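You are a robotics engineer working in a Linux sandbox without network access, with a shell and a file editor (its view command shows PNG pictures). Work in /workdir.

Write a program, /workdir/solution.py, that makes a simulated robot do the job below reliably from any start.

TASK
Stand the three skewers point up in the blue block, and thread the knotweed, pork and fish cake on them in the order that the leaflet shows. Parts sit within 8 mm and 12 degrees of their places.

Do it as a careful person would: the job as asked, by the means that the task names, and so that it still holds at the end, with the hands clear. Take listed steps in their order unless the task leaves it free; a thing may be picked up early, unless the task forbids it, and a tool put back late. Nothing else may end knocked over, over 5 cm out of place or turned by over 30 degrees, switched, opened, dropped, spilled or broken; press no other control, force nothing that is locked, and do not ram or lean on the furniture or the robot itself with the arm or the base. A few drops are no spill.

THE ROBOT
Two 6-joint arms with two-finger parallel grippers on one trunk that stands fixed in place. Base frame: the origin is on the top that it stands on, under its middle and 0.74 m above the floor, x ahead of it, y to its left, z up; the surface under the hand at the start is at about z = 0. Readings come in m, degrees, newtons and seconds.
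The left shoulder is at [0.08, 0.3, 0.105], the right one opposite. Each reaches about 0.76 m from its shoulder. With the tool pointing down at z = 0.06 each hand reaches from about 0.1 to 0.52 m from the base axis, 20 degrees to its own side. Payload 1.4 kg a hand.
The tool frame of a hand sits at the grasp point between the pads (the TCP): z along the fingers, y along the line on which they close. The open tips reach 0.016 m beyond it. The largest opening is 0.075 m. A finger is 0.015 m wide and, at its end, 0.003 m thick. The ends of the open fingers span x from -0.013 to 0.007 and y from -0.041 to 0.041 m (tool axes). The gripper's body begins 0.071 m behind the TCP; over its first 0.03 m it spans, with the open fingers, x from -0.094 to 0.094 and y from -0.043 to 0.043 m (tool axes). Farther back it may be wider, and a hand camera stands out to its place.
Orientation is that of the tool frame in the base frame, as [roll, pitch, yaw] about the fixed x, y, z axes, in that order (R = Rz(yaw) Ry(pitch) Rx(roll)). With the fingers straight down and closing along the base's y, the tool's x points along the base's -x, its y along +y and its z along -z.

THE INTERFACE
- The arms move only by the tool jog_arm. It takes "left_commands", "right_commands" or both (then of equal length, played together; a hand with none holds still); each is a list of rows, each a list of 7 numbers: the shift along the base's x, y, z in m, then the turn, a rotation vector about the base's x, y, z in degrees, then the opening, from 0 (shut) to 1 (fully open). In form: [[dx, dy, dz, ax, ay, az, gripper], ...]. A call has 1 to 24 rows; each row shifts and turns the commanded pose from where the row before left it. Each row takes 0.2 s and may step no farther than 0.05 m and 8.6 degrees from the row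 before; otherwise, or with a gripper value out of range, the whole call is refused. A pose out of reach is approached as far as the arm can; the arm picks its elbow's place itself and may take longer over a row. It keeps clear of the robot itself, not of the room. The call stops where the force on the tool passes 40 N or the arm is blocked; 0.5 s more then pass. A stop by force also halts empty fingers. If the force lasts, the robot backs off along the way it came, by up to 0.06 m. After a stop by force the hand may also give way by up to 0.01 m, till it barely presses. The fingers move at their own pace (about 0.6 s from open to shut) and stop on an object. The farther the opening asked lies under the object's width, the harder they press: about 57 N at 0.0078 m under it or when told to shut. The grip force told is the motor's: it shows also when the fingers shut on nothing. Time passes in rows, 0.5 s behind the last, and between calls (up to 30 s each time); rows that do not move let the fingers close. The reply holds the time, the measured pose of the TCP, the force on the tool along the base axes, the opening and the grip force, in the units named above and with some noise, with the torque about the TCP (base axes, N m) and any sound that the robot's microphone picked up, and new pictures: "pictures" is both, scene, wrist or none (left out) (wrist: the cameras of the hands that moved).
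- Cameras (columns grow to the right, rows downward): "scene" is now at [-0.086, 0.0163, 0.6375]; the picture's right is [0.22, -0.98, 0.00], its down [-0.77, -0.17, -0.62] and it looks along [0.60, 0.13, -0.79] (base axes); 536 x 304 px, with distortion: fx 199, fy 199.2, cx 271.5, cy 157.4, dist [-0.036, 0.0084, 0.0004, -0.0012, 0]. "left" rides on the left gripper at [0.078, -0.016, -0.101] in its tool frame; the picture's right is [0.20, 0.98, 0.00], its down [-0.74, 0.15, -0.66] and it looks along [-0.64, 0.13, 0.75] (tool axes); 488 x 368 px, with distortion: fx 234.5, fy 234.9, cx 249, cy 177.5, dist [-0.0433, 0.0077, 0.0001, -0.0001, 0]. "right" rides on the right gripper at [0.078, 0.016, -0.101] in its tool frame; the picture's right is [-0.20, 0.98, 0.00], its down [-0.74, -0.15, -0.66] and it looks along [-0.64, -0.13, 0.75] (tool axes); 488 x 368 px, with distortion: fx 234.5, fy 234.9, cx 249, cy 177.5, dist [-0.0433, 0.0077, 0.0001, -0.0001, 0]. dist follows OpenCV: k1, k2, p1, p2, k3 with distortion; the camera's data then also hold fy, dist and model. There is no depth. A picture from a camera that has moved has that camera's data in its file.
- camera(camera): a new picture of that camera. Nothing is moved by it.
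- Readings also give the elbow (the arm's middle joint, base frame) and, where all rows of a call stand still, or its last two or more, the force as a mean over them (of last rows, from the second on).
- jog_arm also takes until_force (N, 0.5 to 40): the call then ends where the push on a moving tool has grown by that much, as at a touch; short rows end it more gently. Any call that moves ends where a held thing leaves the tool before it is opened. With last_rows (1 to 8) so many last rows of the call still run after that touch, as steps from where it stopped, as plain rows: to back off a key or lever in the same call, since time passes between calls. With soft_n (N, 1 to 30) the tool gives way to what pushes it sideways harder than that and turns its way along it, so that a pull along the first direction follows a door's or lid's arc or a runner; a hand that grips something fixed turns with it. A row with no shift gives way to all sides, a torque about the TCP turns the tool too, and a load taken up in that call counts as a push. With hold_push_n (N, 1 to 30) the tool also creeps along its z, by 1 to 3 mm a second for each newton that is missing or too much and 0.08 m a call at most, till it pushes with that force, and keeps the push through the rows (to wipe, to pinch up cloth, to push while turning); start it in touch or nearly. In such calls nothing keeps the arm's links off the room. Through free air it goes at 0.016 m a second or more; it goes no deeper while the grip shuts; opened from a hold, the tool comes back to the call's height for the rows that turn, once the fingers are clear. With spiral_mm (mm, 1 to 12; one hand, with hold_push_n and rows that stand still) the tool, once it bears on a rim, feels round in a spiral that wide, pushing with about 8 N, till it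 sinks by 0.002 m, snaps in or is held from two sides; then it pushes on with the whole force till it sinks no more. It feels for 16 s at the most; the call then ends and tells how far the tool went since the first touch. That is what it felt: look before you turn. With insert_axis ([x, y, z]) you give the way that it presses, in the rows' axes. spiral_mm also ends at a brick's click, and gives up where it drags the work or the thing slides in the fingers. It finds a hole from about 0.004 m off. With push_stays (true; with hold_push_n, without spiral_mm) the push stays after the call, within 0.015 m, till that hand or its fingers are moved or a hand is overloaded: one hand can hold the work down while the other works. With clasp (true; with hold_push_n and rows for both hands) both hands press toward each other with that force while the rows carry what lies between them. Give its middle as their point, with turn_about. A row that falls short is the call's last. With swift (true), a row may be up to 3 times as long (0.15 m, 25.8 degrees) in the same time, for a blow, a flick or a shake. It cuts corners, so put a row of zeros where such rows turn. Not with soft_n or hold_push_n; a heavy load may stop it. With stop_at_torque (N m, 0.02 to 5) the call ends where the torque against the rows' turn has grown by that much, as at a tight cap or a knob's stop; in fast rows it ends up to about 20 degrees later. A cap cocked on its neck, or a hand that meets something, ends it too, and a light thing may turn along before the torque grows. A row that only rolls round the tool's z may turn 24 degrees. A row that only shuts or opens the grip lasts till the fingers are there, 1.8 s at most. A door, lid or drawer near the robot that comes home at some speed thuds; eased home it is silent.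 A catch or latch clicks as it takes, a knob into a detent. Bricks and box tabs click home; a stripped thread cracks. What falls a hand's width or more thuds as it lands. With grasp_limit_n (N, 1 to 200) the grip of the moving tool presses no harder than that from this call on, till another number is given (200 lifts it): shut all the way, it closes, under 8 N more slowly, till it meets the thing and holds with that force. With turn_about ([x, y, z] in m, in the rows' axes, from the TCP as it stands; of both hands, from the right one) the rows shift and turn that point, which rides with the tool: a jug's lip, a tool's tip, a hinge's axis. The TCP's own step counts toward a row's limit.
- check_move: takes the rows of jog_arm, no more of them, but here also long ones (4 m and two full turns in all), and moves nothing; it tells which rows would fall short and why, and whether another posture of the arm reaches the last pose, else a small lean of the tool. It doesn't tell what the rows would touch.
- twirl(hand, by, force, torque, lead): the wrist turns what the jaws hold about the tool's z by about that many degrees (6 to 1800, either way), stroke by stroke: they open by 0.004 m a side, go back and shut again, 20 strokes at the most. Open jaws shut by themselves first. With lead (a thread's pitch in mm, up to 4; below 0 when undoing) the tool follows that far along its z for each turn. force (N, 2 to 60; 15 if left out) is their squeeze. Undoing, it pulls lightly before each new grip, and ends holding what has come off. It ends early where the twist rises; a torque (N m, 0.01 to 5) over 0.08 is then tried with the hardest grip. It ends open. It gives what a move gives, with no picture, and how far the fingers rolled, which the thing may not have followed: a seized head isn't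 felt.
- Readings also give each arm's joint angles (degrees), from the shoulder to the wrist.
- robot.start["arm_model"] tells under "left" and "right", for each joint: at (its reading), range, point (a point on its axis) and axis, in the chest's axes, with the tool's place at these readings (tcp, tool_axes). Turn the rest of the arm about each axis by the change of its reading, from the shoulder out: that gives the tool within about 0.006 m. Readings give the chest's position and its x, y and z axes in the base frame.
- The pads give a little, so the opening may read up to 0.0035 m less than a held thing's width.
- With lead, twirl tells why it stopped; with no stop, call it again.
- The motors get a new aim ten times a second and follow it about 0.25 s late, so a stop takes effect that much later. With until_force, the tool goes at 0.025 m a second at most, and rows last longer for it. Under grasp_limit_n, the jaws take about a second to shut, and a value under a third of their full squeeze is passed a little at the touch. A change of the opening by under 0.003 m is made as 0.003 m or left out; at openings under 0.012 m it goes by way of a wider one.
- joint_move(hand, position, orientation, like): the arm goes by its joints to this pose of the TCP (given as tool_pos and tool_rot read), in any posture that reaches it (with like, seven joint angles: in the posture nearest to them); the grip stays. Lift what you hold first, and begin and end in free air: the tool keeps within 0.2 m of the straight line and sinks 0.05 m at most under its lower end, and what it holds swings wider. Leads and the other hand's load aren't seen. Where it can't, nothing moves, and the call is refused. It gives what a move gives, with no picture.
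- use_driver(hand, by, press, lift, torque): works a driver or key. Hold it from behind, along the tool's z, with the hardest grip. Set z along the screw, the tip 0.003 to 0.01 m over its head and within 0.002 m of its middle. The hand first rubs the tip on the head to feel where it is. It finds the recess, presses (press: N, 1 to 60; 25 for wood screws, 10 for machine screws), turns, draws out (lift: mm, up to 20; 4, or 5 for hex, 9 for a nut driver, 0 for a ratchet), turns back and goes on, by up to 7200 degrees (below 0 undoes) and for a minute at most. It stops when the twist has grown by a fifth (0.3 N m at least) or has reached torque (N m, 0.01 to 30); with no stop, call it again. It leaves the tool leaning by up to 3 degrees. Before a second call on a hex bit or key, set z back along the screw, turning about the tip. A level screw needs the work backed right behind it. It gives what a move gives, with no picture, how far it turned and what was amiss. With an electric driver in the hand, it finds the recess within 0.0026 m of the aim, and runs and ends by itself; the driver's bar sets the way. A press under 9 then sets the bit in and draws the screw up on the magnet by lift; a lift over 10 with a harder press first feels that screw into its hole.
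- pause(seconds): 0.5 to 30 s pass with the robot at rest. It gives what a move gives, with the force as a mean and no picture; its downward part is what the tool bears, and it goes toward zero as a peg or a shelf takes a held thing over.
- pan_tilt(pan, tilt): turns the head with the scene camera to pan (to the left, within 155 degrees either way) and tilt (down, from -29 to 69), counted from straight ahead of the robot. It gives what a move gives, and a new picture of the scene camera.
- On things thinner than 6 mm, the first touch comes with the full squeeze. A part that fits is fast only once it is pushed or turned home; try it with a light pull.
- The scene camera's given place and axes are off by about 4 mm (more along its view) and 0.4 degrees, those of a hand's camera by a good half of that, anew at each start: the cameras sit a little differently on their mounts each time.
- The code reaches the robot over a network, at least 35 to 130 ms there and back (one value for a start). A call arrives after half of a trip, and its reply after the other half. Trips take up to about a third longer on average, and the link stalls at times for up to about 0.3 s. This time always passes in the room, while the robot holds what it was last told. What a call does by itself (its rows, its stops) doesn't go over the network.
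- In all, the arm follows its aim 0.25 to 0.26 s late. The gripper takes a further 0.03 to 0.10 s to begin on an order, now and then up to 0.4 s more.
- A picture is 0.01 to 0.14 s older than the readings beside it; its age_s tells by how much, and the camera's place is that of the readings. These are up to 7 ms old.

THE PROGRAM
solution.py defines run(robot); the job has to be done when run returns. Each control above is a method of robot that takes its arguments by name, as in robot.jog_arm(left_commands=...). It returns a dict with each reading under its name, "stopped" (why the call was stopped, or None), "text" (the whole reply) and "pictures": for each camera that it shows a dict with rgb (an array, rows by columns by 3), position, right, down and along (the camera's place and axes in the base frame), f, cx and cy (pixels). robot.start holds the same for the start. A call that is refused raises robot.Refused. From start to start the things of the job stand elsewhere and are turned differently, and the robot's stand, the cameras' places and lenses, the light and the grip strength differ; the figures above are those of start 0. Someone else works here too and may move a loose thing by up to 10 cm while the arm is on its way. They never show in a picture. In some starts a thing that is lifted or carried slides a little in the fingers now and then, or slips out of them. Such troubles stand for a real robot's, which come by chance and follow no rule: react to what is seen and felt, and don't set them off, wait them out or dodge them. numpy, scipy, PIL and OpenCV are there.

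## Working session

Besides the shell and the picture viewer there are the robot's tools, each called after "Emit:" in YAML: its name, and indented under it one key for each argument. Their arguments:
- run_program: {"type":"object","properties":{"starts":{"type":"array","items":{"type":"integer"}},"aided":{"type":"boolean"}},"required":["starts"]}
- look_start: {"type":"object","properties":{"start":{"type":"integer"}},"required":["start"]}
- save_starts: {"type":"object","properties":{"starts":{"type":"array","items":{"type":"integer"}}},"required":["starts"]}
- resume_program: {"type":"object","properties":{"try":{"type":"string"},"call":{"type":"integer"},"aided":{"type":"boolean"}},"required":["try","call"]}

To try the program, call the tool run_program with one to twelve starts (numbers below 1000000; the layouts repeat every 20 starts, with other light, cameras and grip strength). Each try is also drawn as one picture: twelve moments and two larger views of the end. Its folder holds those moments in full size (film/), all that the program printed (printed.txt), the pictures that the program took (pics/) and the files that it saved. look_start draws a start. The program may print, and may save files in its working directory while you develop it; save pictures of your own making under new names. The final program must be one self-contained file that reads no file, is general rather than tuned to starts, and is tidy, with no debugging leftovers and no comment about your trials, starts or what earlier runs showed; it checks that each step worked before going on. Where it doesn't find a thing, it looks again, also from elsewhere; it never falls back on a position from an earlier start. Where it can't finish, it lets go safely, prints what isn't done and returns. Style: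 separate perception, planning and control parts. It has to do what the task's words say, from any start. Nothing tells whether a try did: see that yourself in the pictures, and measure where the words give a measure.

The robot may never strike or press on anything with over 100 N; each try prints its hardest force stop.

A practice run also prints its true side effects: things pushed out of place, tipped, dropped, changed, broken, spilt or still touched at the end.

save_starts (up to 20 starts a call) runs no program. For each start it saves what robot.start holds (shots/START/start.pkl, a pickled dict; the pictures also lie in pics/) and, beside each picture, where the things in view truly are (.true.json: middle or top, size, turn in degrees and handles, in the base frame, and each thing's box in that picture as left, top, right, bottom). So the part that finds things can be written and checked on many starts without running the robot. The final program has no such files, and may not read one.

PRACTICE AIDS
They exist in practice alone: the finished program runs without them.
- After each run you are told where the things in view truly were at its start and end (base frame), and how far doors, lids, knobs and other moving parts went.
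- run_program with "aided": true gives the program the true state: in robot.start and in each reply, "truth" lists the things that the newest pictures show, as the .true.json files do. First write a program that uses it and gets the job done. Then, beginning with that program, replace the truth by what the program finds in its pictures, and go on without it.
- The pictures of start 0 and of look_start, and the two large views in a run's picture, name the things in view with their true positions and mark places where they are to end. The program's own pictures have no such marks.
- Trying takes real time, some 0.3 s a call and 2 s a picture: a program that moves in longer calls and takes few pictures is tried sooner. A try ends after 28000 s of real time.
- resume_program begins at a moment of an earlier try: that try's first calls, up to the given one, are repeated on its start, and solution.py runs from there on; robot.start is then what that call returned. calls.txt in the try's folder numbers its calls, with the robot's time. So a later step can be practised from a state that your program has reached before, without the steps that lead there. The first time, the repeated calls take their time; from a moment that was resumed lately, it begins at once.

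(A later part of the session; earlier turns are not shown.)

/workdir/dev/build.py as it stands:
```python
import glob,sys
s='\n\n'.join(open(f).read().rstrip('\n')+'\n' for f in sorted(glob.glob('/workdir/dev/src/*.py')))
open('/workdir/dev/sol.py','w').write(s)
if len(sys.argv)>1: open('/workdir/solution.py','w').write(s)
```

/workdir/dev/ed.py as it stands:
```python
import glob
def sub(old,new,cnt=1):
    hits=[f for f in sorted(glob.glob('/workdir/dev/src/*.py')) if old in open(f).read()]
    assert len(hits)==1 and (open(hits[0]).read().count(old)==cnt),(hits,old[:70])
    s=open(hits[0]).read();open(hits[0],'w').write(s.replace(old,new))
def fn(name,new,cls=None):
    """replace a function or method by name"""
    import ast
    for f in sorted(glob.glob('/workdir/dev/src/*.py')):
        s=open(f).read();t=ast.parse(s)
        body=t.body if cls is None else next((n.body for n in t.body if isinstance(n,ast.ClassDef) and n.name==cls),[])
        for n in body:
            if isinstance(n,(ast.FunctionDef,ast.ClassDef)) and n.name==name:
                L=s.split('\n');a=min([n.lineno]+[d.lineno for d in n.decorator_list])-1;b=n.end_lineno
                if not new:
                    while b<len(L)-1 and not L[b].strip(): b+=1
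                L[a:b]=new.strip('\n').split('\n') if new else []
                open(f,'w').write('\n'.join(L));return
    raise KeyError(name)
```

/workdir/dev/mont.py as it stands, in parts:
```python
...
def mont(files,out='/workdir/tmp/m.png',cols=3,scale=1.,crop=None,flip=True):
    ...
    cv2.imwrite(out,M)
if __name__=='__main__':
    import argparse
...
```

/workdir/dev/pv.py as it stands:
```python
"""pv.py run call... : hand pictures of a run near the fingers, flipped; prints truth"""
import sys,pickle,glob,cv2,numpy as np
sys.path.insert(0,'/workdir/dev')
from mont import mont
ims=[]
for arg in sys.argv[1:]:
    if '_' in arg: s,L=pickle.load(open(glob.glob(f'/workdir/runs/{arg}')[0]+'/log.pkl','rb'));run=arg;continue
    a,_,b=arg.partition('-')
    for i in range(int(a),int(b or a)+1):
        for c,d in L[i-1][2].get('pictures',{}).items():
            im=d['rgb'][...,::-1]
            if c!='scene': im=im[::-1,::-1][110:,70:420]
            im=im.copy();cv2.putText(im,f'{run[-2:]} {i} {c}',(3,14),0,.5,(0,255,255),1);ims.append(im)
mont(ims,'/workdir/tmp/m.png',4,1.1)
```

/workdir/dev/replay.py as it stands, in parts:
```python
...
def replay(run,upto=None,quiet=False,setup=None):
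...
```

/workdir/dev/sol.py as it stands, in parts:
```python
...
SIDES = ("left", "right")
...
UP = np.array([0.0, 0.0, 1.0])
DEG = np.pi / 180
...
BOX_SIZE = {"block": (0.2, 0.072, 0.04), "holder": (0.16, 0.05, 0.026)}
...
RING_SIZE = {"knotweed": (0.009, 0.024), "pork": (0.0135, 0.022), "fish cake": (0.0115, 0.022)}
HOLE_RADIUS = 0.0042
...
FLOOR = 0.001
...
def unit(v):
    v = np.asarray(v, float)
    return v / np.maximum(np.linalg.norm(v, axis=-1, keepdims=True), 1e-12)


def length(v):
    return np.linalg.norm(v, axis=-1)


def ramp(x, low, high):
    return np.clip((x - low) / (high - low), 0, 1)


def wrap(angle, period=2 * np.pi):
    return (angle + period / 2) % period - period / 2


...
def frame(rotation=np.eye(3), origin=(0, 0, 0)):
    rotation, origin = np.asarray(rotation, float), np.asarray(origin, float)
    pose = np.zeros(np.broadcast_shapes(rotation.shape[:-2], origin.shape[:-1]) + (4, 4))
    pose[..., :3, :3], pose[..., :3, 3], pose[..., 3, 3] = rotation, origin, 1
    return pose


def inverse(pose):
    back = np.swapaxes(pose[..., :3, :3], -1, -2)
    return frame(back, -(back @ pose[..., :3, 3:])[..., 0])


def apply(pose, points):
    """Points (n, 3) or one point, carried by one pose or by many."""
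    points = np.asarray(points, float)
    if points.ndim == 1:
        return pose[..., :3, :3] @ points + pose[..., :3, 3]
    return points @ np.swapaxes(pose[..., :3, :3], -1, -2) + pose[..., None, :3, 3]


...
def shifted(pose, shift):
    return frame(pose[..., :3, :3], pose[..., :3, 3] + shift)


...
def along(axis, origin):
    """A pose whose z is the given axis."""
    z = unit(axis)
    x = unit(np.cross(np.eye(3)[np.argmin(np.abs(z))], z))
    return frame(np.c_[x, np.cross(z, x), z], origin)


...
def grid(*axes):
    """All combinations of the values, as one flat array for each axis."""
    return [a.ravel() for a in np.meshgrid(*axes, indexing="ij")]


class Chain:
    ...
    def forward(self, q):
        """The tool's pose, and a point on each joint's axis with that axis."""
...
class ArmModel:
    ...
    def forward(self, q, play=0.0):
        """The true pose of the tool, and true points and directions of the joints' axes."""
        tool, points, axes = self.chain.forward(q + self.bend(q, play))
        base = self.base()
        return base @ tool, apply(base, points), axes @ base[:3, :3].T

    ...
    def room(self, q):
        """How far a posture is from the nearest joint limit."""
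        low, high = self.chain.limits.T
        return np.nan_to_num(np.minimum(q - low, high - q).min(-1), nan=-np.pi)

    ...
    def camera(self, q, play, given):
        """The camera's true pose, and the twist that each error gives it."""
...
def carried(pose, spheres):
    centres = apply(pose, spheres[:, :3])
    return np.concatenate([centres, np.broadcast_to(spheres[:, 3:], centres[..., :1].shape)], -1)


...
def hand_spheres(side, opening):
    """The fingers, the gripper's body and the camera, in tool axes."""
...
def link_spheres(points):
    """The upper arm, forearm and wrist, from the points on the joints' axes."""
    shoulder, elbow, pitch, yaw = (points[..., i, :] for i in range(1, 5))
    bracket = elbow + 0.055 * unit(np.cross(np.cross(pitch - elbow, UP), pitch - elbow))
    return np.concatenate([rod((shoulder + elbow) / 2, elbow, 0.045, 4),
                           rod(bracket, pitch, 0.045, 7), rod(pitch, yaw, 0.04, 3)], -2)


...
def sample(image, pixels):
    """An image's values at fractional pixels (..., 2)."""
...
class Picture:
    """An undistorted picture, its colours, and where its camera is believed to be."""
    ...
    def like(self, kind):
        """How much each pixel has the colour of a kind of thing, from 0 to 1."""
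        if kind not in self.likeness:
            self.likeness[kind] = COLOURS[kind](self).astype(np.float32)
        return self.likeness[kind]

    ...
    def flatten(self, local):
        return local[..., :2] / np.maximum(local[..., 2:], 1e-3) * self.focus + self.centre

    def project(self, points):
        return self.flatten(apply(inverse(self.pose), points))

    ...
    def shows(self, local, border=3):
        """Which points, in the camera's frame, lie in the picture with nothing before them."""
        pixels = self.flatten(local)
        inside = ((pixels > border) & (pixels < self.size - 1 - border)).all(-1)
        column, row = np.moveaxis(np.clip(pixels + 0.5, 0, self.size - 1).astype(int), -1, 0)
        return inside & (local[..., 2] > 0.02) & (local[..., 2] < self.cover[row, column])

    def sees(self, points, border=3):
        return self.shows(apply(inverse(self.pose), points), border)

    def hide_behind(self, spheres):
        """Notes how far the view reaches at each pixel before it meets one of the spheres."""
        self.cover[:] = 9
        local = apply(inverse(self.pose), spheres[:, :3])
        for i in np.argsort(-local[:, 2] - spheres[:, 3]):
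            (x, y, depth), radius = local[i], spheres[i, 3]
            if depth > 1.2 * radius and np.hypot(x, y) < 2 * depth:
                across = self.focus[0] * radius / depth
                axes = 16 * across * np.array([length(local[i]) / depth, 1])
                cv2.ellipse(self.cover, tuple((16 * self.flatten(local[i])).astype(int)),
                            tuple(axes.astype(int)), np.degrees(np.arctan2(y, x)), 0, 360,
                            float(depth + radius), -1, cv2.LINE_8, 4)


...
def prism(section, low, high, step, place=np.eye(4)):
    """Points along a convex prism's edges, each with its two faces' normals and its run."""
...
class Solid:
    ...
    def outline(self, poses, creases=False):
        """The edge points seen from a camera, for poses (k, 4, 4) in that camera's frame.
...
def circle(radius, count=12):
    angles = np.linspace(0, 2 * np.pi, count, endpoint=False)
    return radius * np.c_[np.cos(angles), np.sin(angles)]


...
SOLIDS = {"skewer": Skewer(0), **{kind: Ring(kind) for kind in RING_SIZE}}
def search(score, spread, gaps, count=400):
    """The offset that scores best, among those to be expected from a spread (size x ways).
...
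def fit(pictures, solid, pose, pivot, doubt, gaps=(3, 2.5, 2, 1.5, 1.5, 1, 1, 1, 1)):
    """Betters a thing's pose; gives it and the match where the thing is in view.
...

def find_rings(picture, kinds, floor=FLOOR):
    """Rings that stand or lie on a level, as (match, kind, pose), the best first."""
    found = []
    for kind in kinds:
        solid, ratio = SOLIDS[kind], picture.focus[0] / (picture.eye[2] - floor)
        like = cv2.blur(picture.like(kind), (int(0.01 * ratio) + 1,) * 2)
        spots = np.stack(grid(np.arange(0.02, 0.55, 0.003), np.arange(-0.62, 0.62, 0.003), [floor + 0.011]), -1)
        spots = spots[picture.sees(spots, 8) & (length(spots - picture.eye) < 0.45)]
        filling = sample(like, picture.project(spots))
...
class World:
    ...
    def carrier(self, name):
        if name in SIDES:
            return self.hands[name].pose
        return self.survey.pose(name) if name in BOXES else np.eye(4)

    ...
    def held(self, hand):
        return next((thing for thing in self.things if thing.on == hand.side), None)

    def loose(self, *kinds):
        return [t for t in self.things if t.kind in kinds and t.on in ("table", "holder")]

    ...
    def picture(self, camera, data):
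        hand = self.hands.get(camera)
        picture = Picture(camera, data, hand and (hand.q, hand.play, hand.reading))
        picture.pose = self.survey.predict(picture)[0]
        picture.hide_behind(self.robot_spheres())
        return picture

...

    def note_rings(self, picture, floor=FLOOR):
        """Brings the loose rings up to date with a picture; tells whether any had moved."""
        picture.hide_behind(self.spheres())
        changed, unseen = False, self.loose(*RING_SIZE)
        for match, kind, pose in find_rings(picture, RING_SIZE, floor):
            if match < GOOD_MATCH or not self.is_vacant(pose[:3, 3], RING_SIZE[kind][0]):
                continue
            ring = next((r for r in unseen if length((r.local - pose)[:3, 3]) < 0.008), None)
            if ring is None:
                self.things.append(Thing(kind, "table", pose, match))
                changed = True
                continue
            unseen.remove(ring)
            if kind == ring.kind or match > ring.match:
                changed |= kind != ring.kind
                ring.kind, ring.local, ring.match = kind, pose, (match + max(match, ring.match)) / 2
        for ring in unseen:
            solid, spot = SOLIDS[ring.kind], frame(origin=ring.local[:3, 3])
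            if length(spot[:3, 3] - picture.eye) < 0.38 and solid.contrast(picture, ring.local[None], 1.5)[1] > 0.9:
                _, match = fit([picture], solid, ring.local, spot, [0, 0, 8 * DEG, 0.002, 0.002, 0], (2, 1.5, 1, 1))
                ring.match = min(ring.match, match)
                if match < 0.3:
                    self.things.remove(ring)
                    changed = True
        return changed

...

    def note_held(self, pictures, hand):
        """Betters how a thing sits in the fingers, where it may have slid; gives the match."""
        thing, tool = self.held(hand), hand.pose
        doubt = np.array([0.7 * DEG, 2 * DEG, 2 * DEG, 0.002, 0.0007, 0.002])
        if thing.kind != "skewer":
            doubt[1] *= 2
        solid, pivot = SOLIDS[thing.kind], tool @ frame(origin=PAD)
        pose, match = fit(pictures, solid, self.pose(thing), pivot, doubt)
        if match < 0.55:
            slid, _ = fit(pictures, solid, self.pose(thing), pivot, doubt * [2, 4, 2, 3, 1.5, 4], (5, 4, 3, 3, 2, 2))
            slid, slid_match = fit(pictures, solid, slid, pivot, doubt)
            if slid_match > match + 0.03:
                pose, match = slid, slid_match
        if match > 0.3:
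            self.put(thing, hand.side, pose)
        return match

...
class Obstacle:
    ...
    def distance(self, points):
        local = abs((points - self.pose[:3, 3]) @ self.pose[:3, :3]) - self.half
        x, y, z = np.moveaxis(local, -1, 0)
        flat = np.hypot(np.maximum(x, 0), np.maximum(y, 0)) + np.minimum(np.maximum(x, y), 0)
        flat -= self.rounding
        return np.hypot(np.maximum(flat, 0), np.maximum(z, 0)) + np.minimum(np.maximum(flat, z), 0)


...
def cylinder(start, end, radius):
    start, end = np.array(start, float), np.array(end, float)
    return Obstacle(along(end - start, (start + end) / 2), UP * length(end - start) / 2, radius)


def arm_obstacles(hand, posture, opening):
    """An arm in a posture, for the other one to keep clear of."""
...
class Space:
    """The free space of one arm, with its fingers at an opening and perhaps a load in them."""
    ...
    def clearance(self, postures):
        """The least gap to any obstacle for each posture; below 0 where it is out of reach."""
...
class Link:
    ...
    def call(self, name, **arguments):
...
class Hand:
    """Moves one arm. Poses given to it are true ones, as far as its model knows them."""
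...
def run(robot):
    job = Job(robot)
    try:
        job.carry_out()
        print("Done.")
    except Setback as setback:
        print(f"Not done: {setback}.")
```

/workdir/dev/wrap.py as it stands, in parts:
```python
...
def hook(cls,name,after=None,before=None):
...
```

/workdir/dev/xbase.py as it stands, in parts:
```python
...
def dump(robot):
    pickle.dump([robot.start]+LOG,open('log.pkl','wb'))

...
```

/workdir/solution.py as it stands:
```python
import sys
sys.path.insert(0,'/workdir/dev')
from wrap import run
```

```bash
cd /workdir; sed -n '/^\[238\] PICK/,/^\[279\] PRINT/p' runs/012_start6/notes.txt | grep -v "rings" | cut -c1-135; sed -n '/^\[3[34][0-9]\] PICK/,/^\[371/p' runs/012_start1/notes.txt | grep -v "rings\|stand" | cut -c1-135
cat > dev/fv.py <<'EOF'
"""fv.py run call... : zoomed fits"""
import sys,pickle,glob
sys.path.insert(0,'/workdir/dev')
from sol import *
from mont import mont
def pic(t):
    p=Picture.__new__(Picture);p.camera,rgb,p.pose,p.focus,p.centre,cover=t;p.rgb=rgb.astype(np.float32);p.cover=cover.astype(np.float32);p.size=np.array(rgb.shape[1::-1]);p.likeness={}
    smooth=cv2.GaussianBlur(p.rgb,(0,0),.7);r,g,b=np.moveaxis(np.log(smooth+6),-1,0);p.light,w,l=smooth.mean(-1),r-b,g-(r+b)/2
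    grey=(p.light>70)&(smooth.max(-1)<245)&(abs(w-.08)<.33)&(abs(l)<.12);p.warm=w-np.median(w[grey]);p.lush=l-np.median(l[grey]);p.tones=np.log(cv2.GaussianBlur(p.rgb,(0,0),.5)+25)
    return p
def zoom(p,centre,solids=(),half=(30,30),k=4,text=''):
    c=np.round(p.project(centre)).astype(int);M=np.array([[-k,0,k*(c[0]+half[0])],[0,-k,k*(c[1]+half[1])]],float)
    im=np.clip(cv2.warpAffine(p.rgb,M,(2*k*half[0],2*k*half[1]),flags=cv2.INTER_CUBIC),0,255).astype(np.uint8)[...,::-1].copy()
    for so,po in solids:
        _,n,loc,*_=so.outline((inverse(p.pose)@po)[None])
        for u,v in zip(p.flatten(loc),p.shows(loc)): cv2.circle(im,tuple(((M@[*u,1])*16).astype(int)),18,(0,255,255) if v else (255,0,255),-1,cv2.LINE_AA,4)
    cv2.putText(im,text,(3,14),0,.45,(0,0,255),1);return im
if __name__=='__main__':
  ims=[];tag='held'
  for arg in sys.argv[1:]:
    if '_' in arg: F=pickle.load(open(glob.glob(f'/workdir/runs/{arg}')[0]+'/fits.pkl','rb'));run=arg;continue
    if arg.isalpha(): tag=arg;continue
    a,_,b=arg.partition('-')
    for n,t,ps,kind,pose,m in F:
        if int(a)<=n<=int(b or a) and t==tag:
            for p in ps: ims.append(zoom(pic(p),apply(pose,[0,0,(.015 if t=='held' else .135)*(kind=='skewer')]),[(SOLIDS[kind],pose)],text='%s %d %s %.2f'%(run[-2:],n,p[0],m)))
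  mont(ims,'/workdir/tmp/m.png',6,1)
EOF
python3 dev/fv.py 012_start6 250-279 012_start5 305-312 436-446 012_start1 371; python3 dev/pv.py 012_start7 462 012_start6 241 >/dev/null; cp tmp/m.png tmp/m2.png;python3 dev/fv.py 012_start6 250-268 012_start5 305-312 436-446 012_start1 371
```

```text
[238] PICK left knotweed [279.  317.7  13. ] tilt 30 az 50 rating 0.0165 open 0.03
[248]   grasped 0.0173 6.9
[250]   watcher [ 180.9 -141.1  271.6] tilt 40 az 58 worker tilt 30 az -71 down to 90
[254]   held knotweed m 0.61 tool [1.2 0.9 8.6] ang -35.3 block [ -2.2  -1.3 181.4] lean [ 5.9 -0.8]  F [1.5, -1.5, 1.2] op 0.0173
[254]   stand m 0.71 tip [  0.1  -2.5 158.9]
[260]   held knotweed m 0.63 tool [0.3 0.9 8.4] ang -38.5 block [  0.7  -2.9 181.7] lean [ 3.  -1.2]  F [0.2, -0.2, 0.3] op 0.0173
[260]   stand m 0.70 tip [  0.  -2. 160.]
[264]   held knotweed m 0.58 tool [0.4 0.4 7.5] ang -28.4 block [ -0.3  -1.8 182.4] lean [-4.3  8.5]  F [0.3, 0.1, 1.0] op 0.0173
[264]   stand m 0.78 tip [  0.1  -3.  160.2]
[270]   held knotweed m 0.59 tool [1.2 0.9 8.5] ang -37.4 block [  0.2  -2.4 180.9] lean [ 8.  -5.6]  F [1.4, -4.5, 3.2] op 0.0173
[270]   stand m 0.73 tip [  0.3  -2.8 160.2]
[277]   held knotweed m 0.62 tool [ 1.1 -0.2  7.7] ang -30.1 block [  0.   -2.4 183.5] lean [-4.1  4.9]  F [1.4, -0.8, 0.9] op 0.0173
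[277]   stand m 0.77 tip [  0.8  -4.5 160.4]
[279] PRINT Setback: the knotweed does not come to rest over the point.
[340] PICK left knotweed [268.6 444.5  13. ] tilt 30 az 100 rating 0.0197 open 0.03
[352]   grasped 0.0168 3.8
[354]   watcher [279.5  19.3 243.9] tilt 50 az -14 worker tilt 31 az -32 down to 92
[358]   held knotweed m 0.59 tool [1.9 0.8 9.7] ang -60.7 block [ 63.    3.6 181.4] lean [ -6.1 -28.7]  F [1.4, -0.9, 0.2] op 0.0168
[365]   held knotweed m 0.47 tool [ 1.3 -0.3 10.8] ang -63.2 block [ 65.6   1.3 209. ] lean [ 3.6 -1.4]  F [1.2, 1.5, 0.4] op 0.0164
[371]   held knotweed m 0.49 tool [ 0.5 -0.2 12.6] ang -63.2 block [ 66.1  -0.2 208.8] lean [ 3.2 -1.6]  F [0.6, 0.5, 1.2] op 0.0164
```

View /workdir/tmp/m.png

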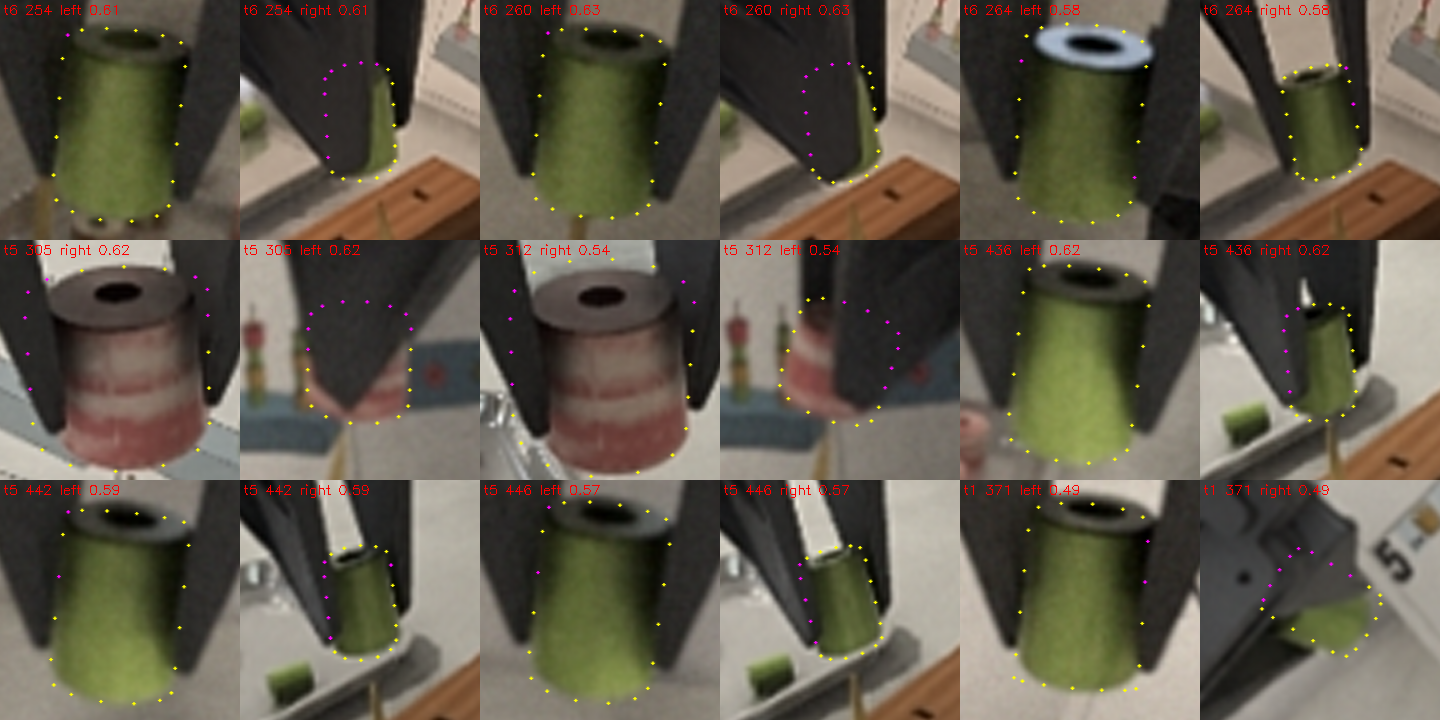

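```bash
cd /workdir; cp dev/sol.py tmp/sol012.py; cat > tmp/ds.py <<'EOF'
import sys;sys.path.insert(0,'/workdir/dev')
from replay import *
D=[];R=[]
def setup(wrap,sol):
    def comp(p): return (p.camera,np.clip(p.rgb,0,255).astype(np.uint8),p.pose,p.focus,p.centre,p.cover.astype(np.float16))
    def g(r,j,p,*a): p.thing.anchor=p.thing.local.copy();p.thing.n=len(wrap.REC.log)
    wrap.hook(sol.Job,'grasp',g)
    def h(w,pics,hand):
        t=w.held(hand);D.append(dict(n=len(wrap.REC.log),g=t.n,kind=t.kind,anchor=t.anchor,tool=hand.pose,op=hand.opening,pics=[comp(p) for p in pics]))
    wrap.hook(sol.World,'note_held',None,h)
    def nr(r,w,p,*a):
        tr=next(x[2]['truth'] for x in wrap.REC.log[::-1] if 'truth' in x[2])
        R.append(dict(n=len(wrap.REC.log),pic=comp(p),truth=tr,rings=[(t.kind,t.local,t.match) for t in w.loose(*sol.RING_SIZE)],block=w.carrier('block'),holder=w.carrier('holder')))
    wrap.hook(sol.World,'note_rings',nr)
replay(f'012_start{sys.argv[1]}',setup=setup,quiet=True)
pickle.dump(D,open(f'/workdir/tmp/held{sys.argv[1]}.pkl','wb'));pickle.dump(R,open(f'/workdir/tmp/rings{sys.argv[1]}.pkl','wb'));print(len(D),len(R))
EOF
(for s in 0 5 4; do python3 tmp/ds.py $s; done) & (for s in 1 7 6; do python3 tmp/ds.py $s; done); wait; grep "rings" runs/012_start7/notes.txt | cut -c1-200 | tail -4
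cat > tmp/a.py <<'EOF'
import sys;sys.path.insert(0,'/workdir/dev')
from fv import *
R=pickle.load(open('/workdir/tmp/rings7.pkl','rb'));ims=[]
for r in R:
    p=pic(r['pic'])
    for k,T,m in r['rings']:
        if k=='fish cake' and length(T[:2,3]-[.29,-.351])<.012 and p.sees(T[:3,3]): ims.append(zoom(p,T[:3,3],[(SOLIDS[k],T)],text='%d %.2f %.2f'%(r['n'],m,T[2,2])))
mont(ims[-6:],'/workdir/tmp/m.png',6,1)
EOF
python3 tmp/a.py
```

```text
66 23
64 30
45 27
78 35
35 14
11 8
[41]   rings changed kS292,214:68 kS292,267:75 kS292,319:73 kS228,319:72 kS228,215:71 kL255,258:59 pS227,-248:76 pS227,-353:71 pS227,-300:71 fS291,-248:58 fS291,-301:58 fS291,-353:55
[272]   rings changed kS290,214:63 kS291,267:73 kS291,319:74 kS227,320:72 kL253,255:61 pS225,-351:70 pS226,-299:72 fS288,-298:58 fS288,-350:61 fS289,-246:53
[307]   rings changed kS291,216:76 kS292,269:68 kS291,321:67 kS226,322:71 kL253,255:58 pS226,-352:71 pS226,-300:98 fS290,-352:67 fS290,-248:57 kL251,246:48
[498]   rings changed kS291,320:73 kL253,256:63 pS226,-352:70 kL251,246:40 fL320,-344:48
```

View /workdir/tmp/m.png

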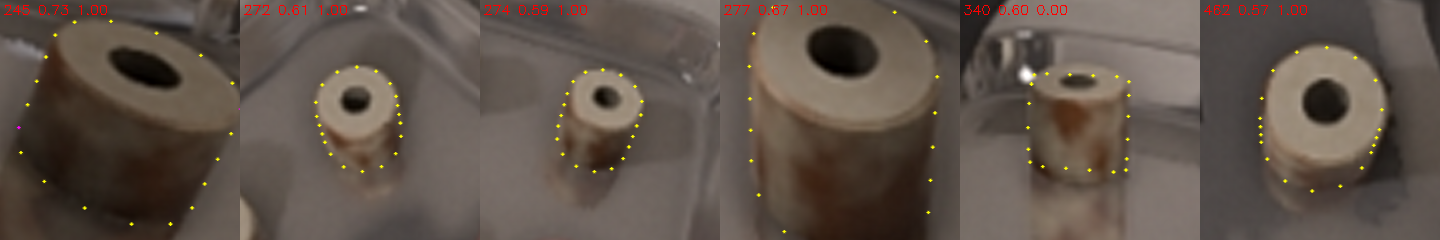

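```bash
cd /workdir; cat > dev/jumps.py <<'EOF'
"""jumps.py rundirs: true moves of things while nobody held them"""
import sys,pickle,numpy as np
for d in sys.argv[1:]:
    s,L=pickle.load(open(d+'/log.pkl','rb'));last={}
    for i,r in enumerate([s]+[x[2] for x in L]):
        for t in r.get('truth',()):
            k=t.get('id',t['name']);c=np.array(t['centre'])
            if 'ring' in k and 'tray' not in k or 'roll' in k and 'tray' not in k or 'bamboo' in k: continue
            if k in last and np.linalg.norm(c-last[k][1])>.008: print(d[-8:],k,last[k][0],'->',i,last[k][1],c)
            last[k]=(i,c)
EOF
python3 dev/jumps.py runs/012_start*; cat > tmp/a.py <<'EOF'
import pickle
for st,a,b,k in((5,478,503,'pork'),(7,240,274,'fish')):
    s,L=pickle.load(open(f'/workdir/runs/012_start{st}/log.pkl','rb'));o=None
    for i in range(a,b):
        v=[tuple(round(x*1000) for x in t['centre']) for t in L[i][2].get('truth',()) if ('fish' in t['name'] or 'pork' in t['name']) and 'tray' not in t['name'] and t['centre'][2]<.03]
        if v and v!=o: print(st,i+1,L[i][0],v);o=v
EOF
python3 tmp/a.py | cut -c1-150; grep -B3 "lost their" runs/012_start[57]/notes.txt | cut -c1-170;  python3 dev/pv.py 012_start5 480-493 012_start7 243-255
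```

```text
2_start6 blue skewer block 22 -> 23 [ 0.316 -0.012  0.02 ] [ 0.23 -0.04  0.02]
5 479 camera [(278, -350, 12), (278, -402, 12), (342, -350, 12), (332, -400, 12)]
5 491 jog_arm [(278, -350, 12), (278, -402, 12), (339, -356, 12), (332, -400, 12)]
7 241 camera [(228, -300, 12), (292, -248, 12), (228, -352, 12), (292, -300, 12), (292, -352, 12)]
runs/012_start5/notes.txt-[476]   held knotweed m 0.60 tool [-0.   1.   9.5] ang -45.9 block [-60.4  -0.2  80.1] lean [ 0.4 -6.2]  F [-0.4, 0.0, 0.0] op 0.0174
runs/012_start5/notes.txt-[480]   stack knotweed m 0.69 [-60.5  -2.2  73.9]
runs/012_start5/notes.txt-[480] PICK right fish cake [ 354.4 -345.3   12.5] tilt 5 az 31 rating 0.0024 open 0.035
runs/012_start5/notes.txt:[493] PRINT Setback: the fingers have lost their load.
--
runs/012_start7/notes.txt-[238]   held knotweed m 0.51 tool [-2.2  0.5  9.8] ang -30.8 block [-0.9  0.6 94.2] lean [-3.5 -0.3]  F [0.9, 0.3, 0.6] op 0.0179
runs/012_start7/notes.txt-[242]   stack knotweed m 0.65 [-0.9  3.4 50.8]
runs/012_start7/notes.txt-[242] PICK right fish cake [ 293.1 -249.3   12. ] tilt 30 az 10 rating 0.0175 open 0.035
runs/012_start7/notes.txt:[255] PRINT Setback: the fingers have lost their load.
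```

View /workdir/tmp/m.png

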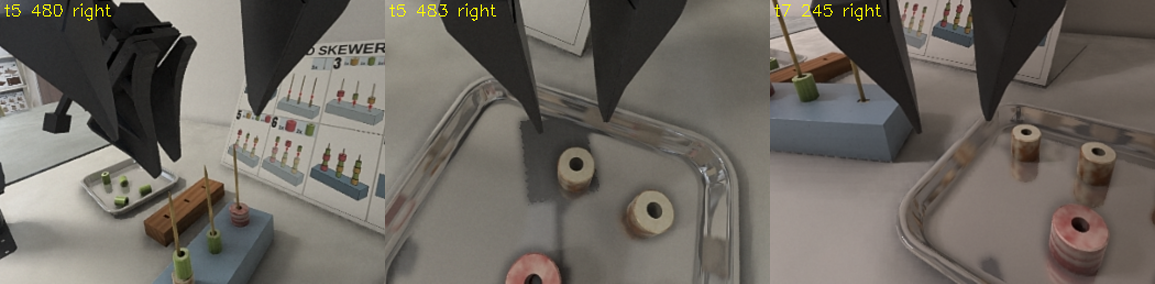

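```bash
cd /workdir; cat > tmp/a.py <<'EOF'
import sys;sys.path.insert(0,'/workdir/dev')
from replay import *
import collections,re
C=collections.Counter()
for d in glob.glob('/workdir/runs/012_*'):
    s,L=pickle.load(open(d+'/log.pkl','rb'))
    for i,(n,a,r) in enumerate(L):
        for l in r['text'].split('\n'):
            if not re.match(r'(time_s|left_|right_|chest|head|(left|right) joints allow|truth)',l) and n=='jog_arm': C[re.sub(r'-?[\d.]+','#',l)[:170]]+=1
    if d.endswith('7'):
        for i in (243,245,246,247,248,249): print(i+1,len(L[i][1].get('right_commands',[])),L[i][2]['right_tool_pos'],L[i][2]['right_tool_rot'],L[i][2]['right_joint angles'])
for k,v in C.most_common(8): print(v,k)
def setup(wrap,sol):
    old=sol.Space.route
    def route(s,a,b,m):
        try: return old(s,a,b,m)
        except sol.Setback: print('fail',len(wrap.REC.log),np.degrees(a),np.degrees(b),s.clearance(np.array([a,b]))*1000,m,s.model.room(np.array([a,b]))*57.3);raise
    sol.Space.route=route
replay('012_start3',6,setup=setup,quiet=True);replay('012_start9',8,quiet=True)
j,_=replay('012_start7',245,quiet=True);print(j.hands['right'].pose[:3,3]*1000,np.degrees(j.hands['right'].model.chain.limits).tolist())
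EOF
python3 tmp/a.py
```

```text
244 14 [0.2197, -0.2388, 0.0824] [-179.8, 20.6, -135.3] [18.6, -32.2, 0.0, 137.1, 56.5, 81.3, -24.6]
246 15 [0.2217, -0.2395, 0.0813] [-179.6, 20.5, -136.2] [18.4, -31.8, 0.0, 137.1, 55.9, 81.7, -23.9]
247 15 [0.2217, -0.2394, 0.081] [-179.6, 20.5, -136.2] [18.5, -31.8, 0.0, 137.2, 55.8, 81.8, -23.9]
248 15 [0.2217, -0.2394, 0.081] [-179.6, 20.5, -136.2] [18.5, -31.8, 0.0, 137.2, 55.8, 81.8, -23.9]
249 15 [0.2216, -0.2394, 0.081] [-179.6, 20.5, -136.2] [18.5, -31.8, 0.0, 137.2, 55.8, 81.8, -23.9]
250 18 [0.2216, -0.2394, 0.081] [-179.6, 20.5, -136.2] [18.5, -31.8, 0.0, 137.2, 55.8, 81.8, -23.9]
24 left hand out of reach, approached as far as the arm can: row # (row #: the arm would meet the other arm; short by # m and # degrees)
10 right hand out of reach, approached as far as the arm can: row # (row #: the arm would meet the robot's body; short by # m and # degrees)
6 left hand out of reach, approached as far as the arm can: row # (row #: the arm would meet the robot's body; short by # m and # degrees)
5 right hand out of reach, approached as far as the arm can: row # (row #: the arm would meet the other arm; short by # m and # degrees)
3 the left tool went since the first touch: [#, #, #]
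1 right hand out of reach, approached as far as the arm can: row # (row #: joint # at its end (# is at the shoulder); short by # m and # degrees)
1 stopped in row # (left hand): it sank and bears again, or is held from two sides; the commanded pose is now the measured one
1 the right tool went since the first touch: [#, #, #]
fail 6 [ 32.8  -7.9  93.3  79.1  75.6 -42.2] [117.8 -25.2 137.2  84.4 146.3 109.7] [50.  48.1] 0.043000000000000003 [8.9 3.6]
end
fail 8 [ 72.2   8.2  87.1  78.8 111.7  15.9] [129.7 -23.8 135.5  82.2 150.1 114.6] [50.  37.1] 0.027 [9.2 3.4]
end
end
[ 217.3 -234.3   85.8] [[-148.0, 173.0], [-88.0, 118.00000000000001], [2.0, 175.0], [-88.0, 88.0], [2.0, 178.0], [-118.00000000000001, 118.00000000000001]]
```

```bash
cd /workdir; cat > tmp/a.py <<'EOF'
import sys;sys.path.insert(0,'/workdir/dev')
from replay import *
from sol import *
import re
np.set_printoptions(precision=0,suppress=True,linewidth=200)
class Lk: pass
free=[]
for d in sorted(glob.glob('/workdir/runs/01[12]_*')):
    s,L=pickle.load(open(d+'/log.pkl','rb'));lk=Lk();lk.readings=dict(s);H={x:Hand(lk,x) for x in SIDES};prev=None
    for h in H.values(): h.model.errors[:]=0
    for i,(n,a,r) in enumerate(L):
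        lk.readings.update(r)
        if n!='jog_arm': continue
        sd='left' if 'left_commands' in a else 'right';h=H[sd];o=H[SIDES[sd=='left']]
        m=re.search(r'would meet the (other arm|robot.s body); short by ([\d.]+)',r['text'])
        T,P,_=h.model.forward(h.q);hs=carried(T,hand_spheres(sd,round(h.opening,3)));ls=link_spheres(P)
        def gap(ob,sp): g=ob.distance(sp[:,:3])-sp[:,3];return g.min()*1000,int(g.argmin())
        oa=[(min(gap(ob,hs)[0],gap(ob,ls)[0]),k) for k,ob in enumerate(arm_obstacles(o,o.q,o.opening))]
        b=h.model.chain.points[0]
        own=[gap(cylinder(b*[1,1,0],b*[1,1,0]+UP*.14,.05),hs)[0],gap(cylinder(P[1],P[2],.04),hs)[0],min(gap(cylinder((0,0,0),(0,0,.7),.055),x)[0] for x in(hs,ls)),gap(cylinder(*ls[[4,10],:3],.04),hs[-9:])[0]]
        if m and (prev is None or length(prev-h.q)>.05): print(d[-8:],i+1,sd,m[1][:5],m[2],'other %.0f part %d'%min(oa),'own',np.array(own),np.degrees(h.q));prev=h.q
        if not m: free.append([min(oa)[0],*own])
print(np.sort(free,0)[[0,3,10,30,100]])
EOF
python3 tmp/a.py
```

```text
1_start2 10 left robot 0.012 other 420 part 4 own [  8.   8. 196.  90.] [ -4. -38. 144.  41.  35. -14.]
2_start0 204 right robot 0.024 other 23 part 1 own [ 15.  28. 103.  99.] [ 73. -45. 145.  71. 142.  66.]
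2_start1 9 left robot 0.008 other 401 part 5 own [  1.   7. 147.  89.] [-25. -41. 138.  54.  30. -29.]
2_start1 298 left other 0.004 other 15 part 0 own [297. 220. 109. 109.] [ 58.  14.  99.  41. 127.  55.]
2_start1 359 left other 0.004 other -2 part 0 own [237. 209. 137. 100.] [ 51.  -4. 100.  54. 145.  56.]
2_start1 411 left other 0.004 other -3 part 1 own [193. 185. 164. 107.] [ 42.  -4. 116.  34. 119.  32.]
2_start4 34 right robot 0.009 other 323 part 4 own [15. 15. 34. 93.] [104. -25. 138.  81. 161.  73.]
2_start5 349 right other 0.006 other -8 part 1 own [206. 150. 159.  94.] [ 43.   4.  83.  66. 101.  16.]
2_start7 5 left robot 0.015 other 442 part 4 own [ -1.   5. 197.  93.] [ -3. -38. 137.  54.  47. -23.]
2_start7 244 right robot 0.01 other 79 part 1 own [  1.   6. 203.  96.] [ 18. -32. 137.  56.  81. -25.]
2_start9 5 left robot 0.006 other 429 part 5 own [ 11.   2. 168.  97.] [-18. -32. 130.  77.  47. -48.]
2_start9 12 left robot 0.012 other 433 part 5 own [ 19.  -1. 175.  96.] [-15. -35. 131.  75.  53. -38.]
[[-14.   1.   6.  17.  79.]
 [-12.  13.  17.  28.  80.]
 [-10.  36.  27.  30.  82.]
 [ -5.  42.  38.  32.  86.]
 [  1.  68.  55.  52.  88.]]
```

```bash
cd /workdir; cat > tmp/e.py <<'EOF'
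import sys;sys.path.insert(0,'/workdir/dev')
from ed import *
fn('Ring','''
class Ring(Solid):
    """A ring about its middle, its hole along z, perhaps squeezed to a width along y."""

    SHARP = 0.5

    def __init__(self, kind, width=1.0):
        self.radius, self.height = RING_SIZE[kind]
        self.shape = np.c_[circle(1.0) * [1, min(width / (2 * self.radius), 1)], np.zeros(12)]
        super().__init__(kind, prism(self.radius * self.shape[:, :2], -self.height / 2,
                                     self.height / 2, 0.007))

    def end_face(self, picture, poses):
        """Evidence for or against the hole and the near rim of the end that faces the camera."""
        local = inverse(picture.pose) @ poses
        facing = -(unit(local[:, :3, 3]) * local[:, :3, 2]).sum(-1)
        end = shifted(local, np.sign(facing)[:, None] * self.height / 2 * local[:, :3, 2])
        hole, face = (apply(end, self.shape * (HOLE_RADIUS + d)) for d in (-0.0016, 0.002))
        dark, bright = (sample(picture.tones, picture.flatten(p)).mean(-1) for p in (hole, face))
        coloured = np.sqrt(sample(picture.like(self.kind), picture.flatten(face)))
        evidence = np.tanh(1.5 * (bright - dark)) * (0.5 + 0.5 * coloured) - 0.15
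        evidence = (evidence * picture.shows(face)).mean(1)

        rim = apply(end, self.shape * self.radius)
        near = ramp(-(unit(rim - end[:, None, :3, 3]) * unit(rim)).sum(-1), 0, 0.6)
        down = unit(picture.flatten(local[:, :3, 3]) - picture.flatten(end[:, :3, 3]))[:, None]
        above, below = (sample(picture.tones, picture.flatten(rim) + d * down) for d in (-1, 1))
        crease = (np.tanh(3 * length(above - below)) - 0.4) * near * picture.shows(rim)
        return (0.3 * evidence + 0.2 * crease.mean(1)) * ramp(abs(facing), 0.08, 0.25)

    def contrast(self, picture, poses, gap):
        match, seen = super().contrast(picture, poses, gap)
        return match + self.end_face(picture, poses), seen
''')
EOF
python3 tmp/e.py; python3 dev/build.py; cat > dev/t_held.py <<'EOF'
import sys;sys.path.insert(0,'/workdir/dev')
from fv import *
np.set_printoptions(precision=1,suppress=True,linewidth=200)
def seated(local):
    axis=unit(local[:3,2]*[1,0,1]);return frame(np.c_[np.cross([0,1,0],axis),[0,1,0],axis],local[:3,3]*[1,0,1])
def ang(T): return np.degrees(np.arctan2(T[0,2],-T[2,2]))
out=[]
for st in sys.argv[1:]:
  for d in pickle.load(open(f'/workdir/tmp/held{st}.pkl','rb')):
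    if d['kind']=='skewer' or d['n']-d['g']>22: continue
    ps=[pic(p) for p in d['pics']];A=seated(d['anchor']);so=Ring(d['kind'],d['op']+.0007);pv=d['tool']@frame(origin=A[:3,3]);res=[]
    doubt=np.array([.7*DEG,2.5*DEG,.7*DEG,.0015,.0005,.0015])
    P,m=fit(ps,so,d['tool']@A,pv,doubt);res.append((P,m))
    P,m=fit(ps,so,d['tool']@A,pv,doubt*[2,6,2,3,1.5,3],(5,4,3,3,2,2));P,m=fit(ps,so,P,pv,doubt);res.append((P,m))
    row=[]
    for P,m in res:
        Lc=inverse(d['tool'])@P;row+=[wrap(ang(Lc)-ang(A),360),*(Lc-A)[:3,3]*1000,m*100]
    out.append([d['n'],list(RING_SIZE).index(d['kind']),*row])
    if abs(row[5])>8 or row[9]-row[4]>5: print(st,d['n'],d['kind'][0],round(ang(A)),np.array(row))
out=np.array(out)
for k in range(3): o=out[out[:,1]==k,2:];print(k,len(o),'med',np.median(o,0),'sd',o.std(0),'min m',o[:,4].min().round())
EOF
export OPENBLAS_NUM_THREADS=1; python3 dev/t_held.py 0 5 > tmp/o1 & python3 dev/t_held.py 1 7 6 > tmp/o2; wait; cat tmp/o1 tmp/o2
```

```text
0 259 k -30 [-3.1 -0.7  0.4  1.2 58.5  8.   3.7 -0.  -6.4 54.8]
0 375 k -30 [-3.7 -1.9  0.5  1.2 78.2 -4.1 -1.1  1.3  0.4 85.3]
5 264 k -30 [-6.5 -1.4  0.1  0.  83.1 -9.1 -1.1 -0.  -0.2 80.9]
5 268 k -30 [-2.6 -1.1 -0.2  0.1 64.6 -9.5 -0.4  0.9 -0.9 63.8]
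5 423 k -30 [-6.2  0.2  1.1 -1.9 82.6 -9.5  0.3  1.2 -1.8 84.1]
5 695 k 96 [ 6.4  1.4 -0.1  2.2 57.4  8.6  1.  -0.3  2.5 59. ]
0 33 med [-2.6 -0.5  0.6 -0.2 80.  -3.1 -0.2  1.1 -0.2 80.9] sd [ 2.7  1.6  0.6  1.2  9.8  4.3  1.8  0.6  1.8 10.1] min m 57.0
1 17 med [-1.7 -0.4 -1.2  0.5 78.3 -2.1 -0.4 -1.3  0.5 78.4] sd [0.8 1.4 0.3 1.2 5.2 1.  1.4 0.3 1.2 5.4] min m 68.0
2 20 med [-0.2 -1.  -1.   2.  74.1 -0.3 -1.3 -1.1  2.2 73.4] sd [1.1 0.9 0.6 0.7 4.7 1.3 0.8 0.4 0.7 4.2] min m 66.0
1 297 k -30 [-4.7 -0.1 -0.3 -1.4 67.7 -8.2 -0.2 -0.3 -1.3 71.2]
1 365 k -30 [-1.9  0.7  0.1 -2.  60.3 11.2  3.7 -0.9 -7.3 61.7]
1 573 p -30 [ 0.9  1.4 -0.9 -2.9 67.6 -2.2  3.   0.  -5.1 78.6]
0 38 med [-1.8  0.5  0.5 -1.  74.8 -3.   0.7  0.6 -1.  73.3] sd [ 2.6  1.6  0.6  1.3 11.7  4.6  1.9  0.8  2.1 11.1] min m 49.0
1 17 med [-1.6  0.6 -0.1 -1.3 75.8 -2.2  0.7  0.2 -1.2 75.6] sd [1.3 1.1 0.6 1.6 7.7 1.4 1.2 0.6 2.  7.3] min m 60.0
2 17 med [-1.2  0.  -0.7 -1.6 71.7 -1.5 -0.  -0.8 -1.3 68.1] sd [1.4 1.  0.5 1.3 8.4 2.8 0.9 0.5 1.1 7.7] min m 62.0
```

```bash
cd /workdir; cat > tmp/e.py <<'EOF'
import sys;sys.path.insert(0,'/workdir/dev')
from ed import *
fn('find_rings','''
def ring_guesses(picture, kind, ground):
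    """Likely poses of rings of a kind that stand or lie on points of the ground."""
    solid, scale = SOLIDS[kind], picture.focus[0] / np.median(length(ground - picture.eye))
    like = cv2.blur(picture.like(kind), (int(0.01 * scale) + 1,) * 2)
    filling = sample(like, picture.project(ground + UP * solid.height / 2))
    spots = ground[np.argsort(-filling)[:min(3000, (filling > 0.3).sum())]]
    stances = [frame(origin=UP * solid.height / 2)]
    stances += [along([*axis, 0], UP * solid.radius) for axis in circle(1, 16)[:8]]
    if not len(spots):
        return
    rated = np.array([solid.contrast(picture, shifted(stance, spots), 0.0025 * scale)[0]
                      for stance in stances])
    for _ in range(9):
        if rated.max() < 0.2:
            return
        apart = length(spots - spots[rated.max(0).argmax()])
        near = np.where(apart < 0.012, rated, -1)
        yield shifted(stances[0], spots[near[0].argmax()])
        yield shifted(stances[1 + near[1:].max(1).argmax()], spots[near[1:].max(0).argmax()])
        rated[:, apart < 0.016] = -1


def is_standing(pose):
    return abs(pose[2, 2]) > 0.7


def refine_ring(picture, kind, pose):
    doubt = [0, 0, 0 if is_standing(pose) else 12 * DEG, 0.002, 0.002, 0]
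    return fit([picture], SOLIDS[kind], pose, frame(origin=pose[:3, 3]), doubt, (2, 1.5, 1, 1))


def find_rings(picture, ground):
    """The rings on points of the ground as (pose, match, kind), the best first."""
    ground = ground[picture.sees(ground + 0.011 * UP, 8) & picture.is_near(ground)]
    found = [(*refine_ring(picture, kind, pose), kind) for kind in RING_SIZE if len(ground)
             for pose in ring_guesses(picture, kind, ground)]
    kept = []
    for pose, match, kind in sorted(found, key=lambda entry: -entry[1]):
        for other, better, name in kept:
            apart = (pose - other)[:3, 3]
            if better > match + 0.08:
                apart = np.cross(apart, unit(pose[:3, 3] - picture.eye))
            if length(apart) < 0.85 * (RING_SIZE[kind][0] + RING_SIZE[name][0]):
                break
        else:
            kept.append((pose, match, kind))
    return kept
''')
sub('''    def hide_behind(self''','''    def is_near(self, points):
        """Which points are near enough, and seen steeply enough, to make out small things."""
        sight = self.eye - points
        return (length(sight) < 0.42) & (unit(sight)[..., 2] > 0.45)

    def hide_behind(self''')
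EOF
python3 tmp/e.py; python3 dev/build.py; cat > dev/t_rings2.py <<'EOF'
import sys,time;sys.path.insert(0,'/workdir/dev')
from fv import *
np.set_printoptions(precision=2,suppress=True,linewidth=200)
T={k:[] for k in RING_SIZE};Fa=[];ims=[];t0=time.time();cnt=0
for st in sys.argv[1:]:
  s,L=pickle.load(open(f'/workdir/runs/012_start{st}/log.pkl','rb'))
  tb=next(t for t in s['truth'] if 'block' in t['name'])
  for r in pickle.load(open(f'/workdir/tmp/rings{st}.pkl','rb'))[:20]:
    p=pic(r['pic']);g=np.stack(grid(np.arange(.02,.55,.003),np.arange(-.62,.62,.003),[FLOOR]),-1)
    for k,size in BOX_SIZE.items():
        e=(abs(apply(inverse(r[k]),g))[:,:2]-np.array(size[:2])/2).max(1);g[e<0,2]=size[2];g=g[(e<-.002)|(e>.007)]
    tr=[t for t in r['truth'] if t['name'] in('pork roll','knotweed ring','fish cake ring')];cnt+=1
    for P,m,k in find_rings(p,g):
        if P[2,3]>.03 and length(P[:2,3]-r['block'][:2,3])<.08: continue
        n=[t for t in tr if length(np.array(t['centre'])-P[:3,3])<.017 and t['name'][0]==k[0]]
        if n and (n[0]['centre'][2]>.0115)==is_standing(P): T[k].append(m)
        elif m>.42: Fa.append((round(m,2),k[0],st,r['n'],bool(n)));ims.append((m,zoom(p,P[:3,3],[(SOLIDS[k],P)],text='%s %d %s %.2f'%(st,r['n'],k[0],m))))
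for k in T: print(k,len(T[k]),np.sort(T[k])[:6],np.median(T[k]).round(2))
print(sorted(Fa)[::-1][:12],(time.time()-t0)/cnt)
ims.sort(key=lambda x:-x[0])
if ims: mont([i for _,i in ims[:6]],f'/workdir/tmp/m{sys.argv[1]}.png',6,1)
EOF
export OPENBLAS_NUM_THREADS=1; python3 dev/t_rings2.py 0 5 4 > tmp/o1 & python3 dev/t_rings2.py 1 7 6 > tmp/o2; wait; cat tmp/o1 tmp/o2 | sed 's/np.float64//g'; python3 dev/mont.py tmp/m0.png tmp/m1.png -c 1
```

```text
knotweed 110 [0.39 0.41 0.44 0.47 0.48 0.57] 0.82
pork 56 [0.65 0.72 0.74 0.74 0.74 0.74] 0.79
fish cake 52 [0.48 0.49 0.55 0.56 0.59 0.62] 0.71
[((0.74), 'f', '0', 42, False), ((0.65), 'f', '5', 373, False), ((0.61), 'k', '5', 458, True), ((0.54), 'f', '5', 275, False), ((0.48), 'f', '5', 460, False), ((0.46), 'f', '5', 373, False), ((0.42), 'k', '5', 38, False)] 0.4906853288412094
knotweed 118 [0.46 0.48 0.54 0.55 0.61 0.62] 0.76
pork 60 [0.65 0.68 0.71 0.71 0.73 0.73] 0.82
fish cake 58 [0.55 0.56 0.56 0.57 0.57 0.6 ] 0.69
[((0.88), 'k', '6', 338, False), ((0.68), 'k', '1', 397, False), ((0.64), 'k', '6', 287, False), ((0.59), 'f', '6', 213, True), ((0.55), 'k', '7', 310, True), ((0.55), 'k', '1', 395, False), ((0.54), 'f', '1', 39, False), ((0.53), 'f', '6', 78, True), ((0.47), 'k', '6', 338, False), ((0.46), 'f', '1', 450, False), ((0.42), 'f', '7', 270, False)] 0.5206996202468872
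```

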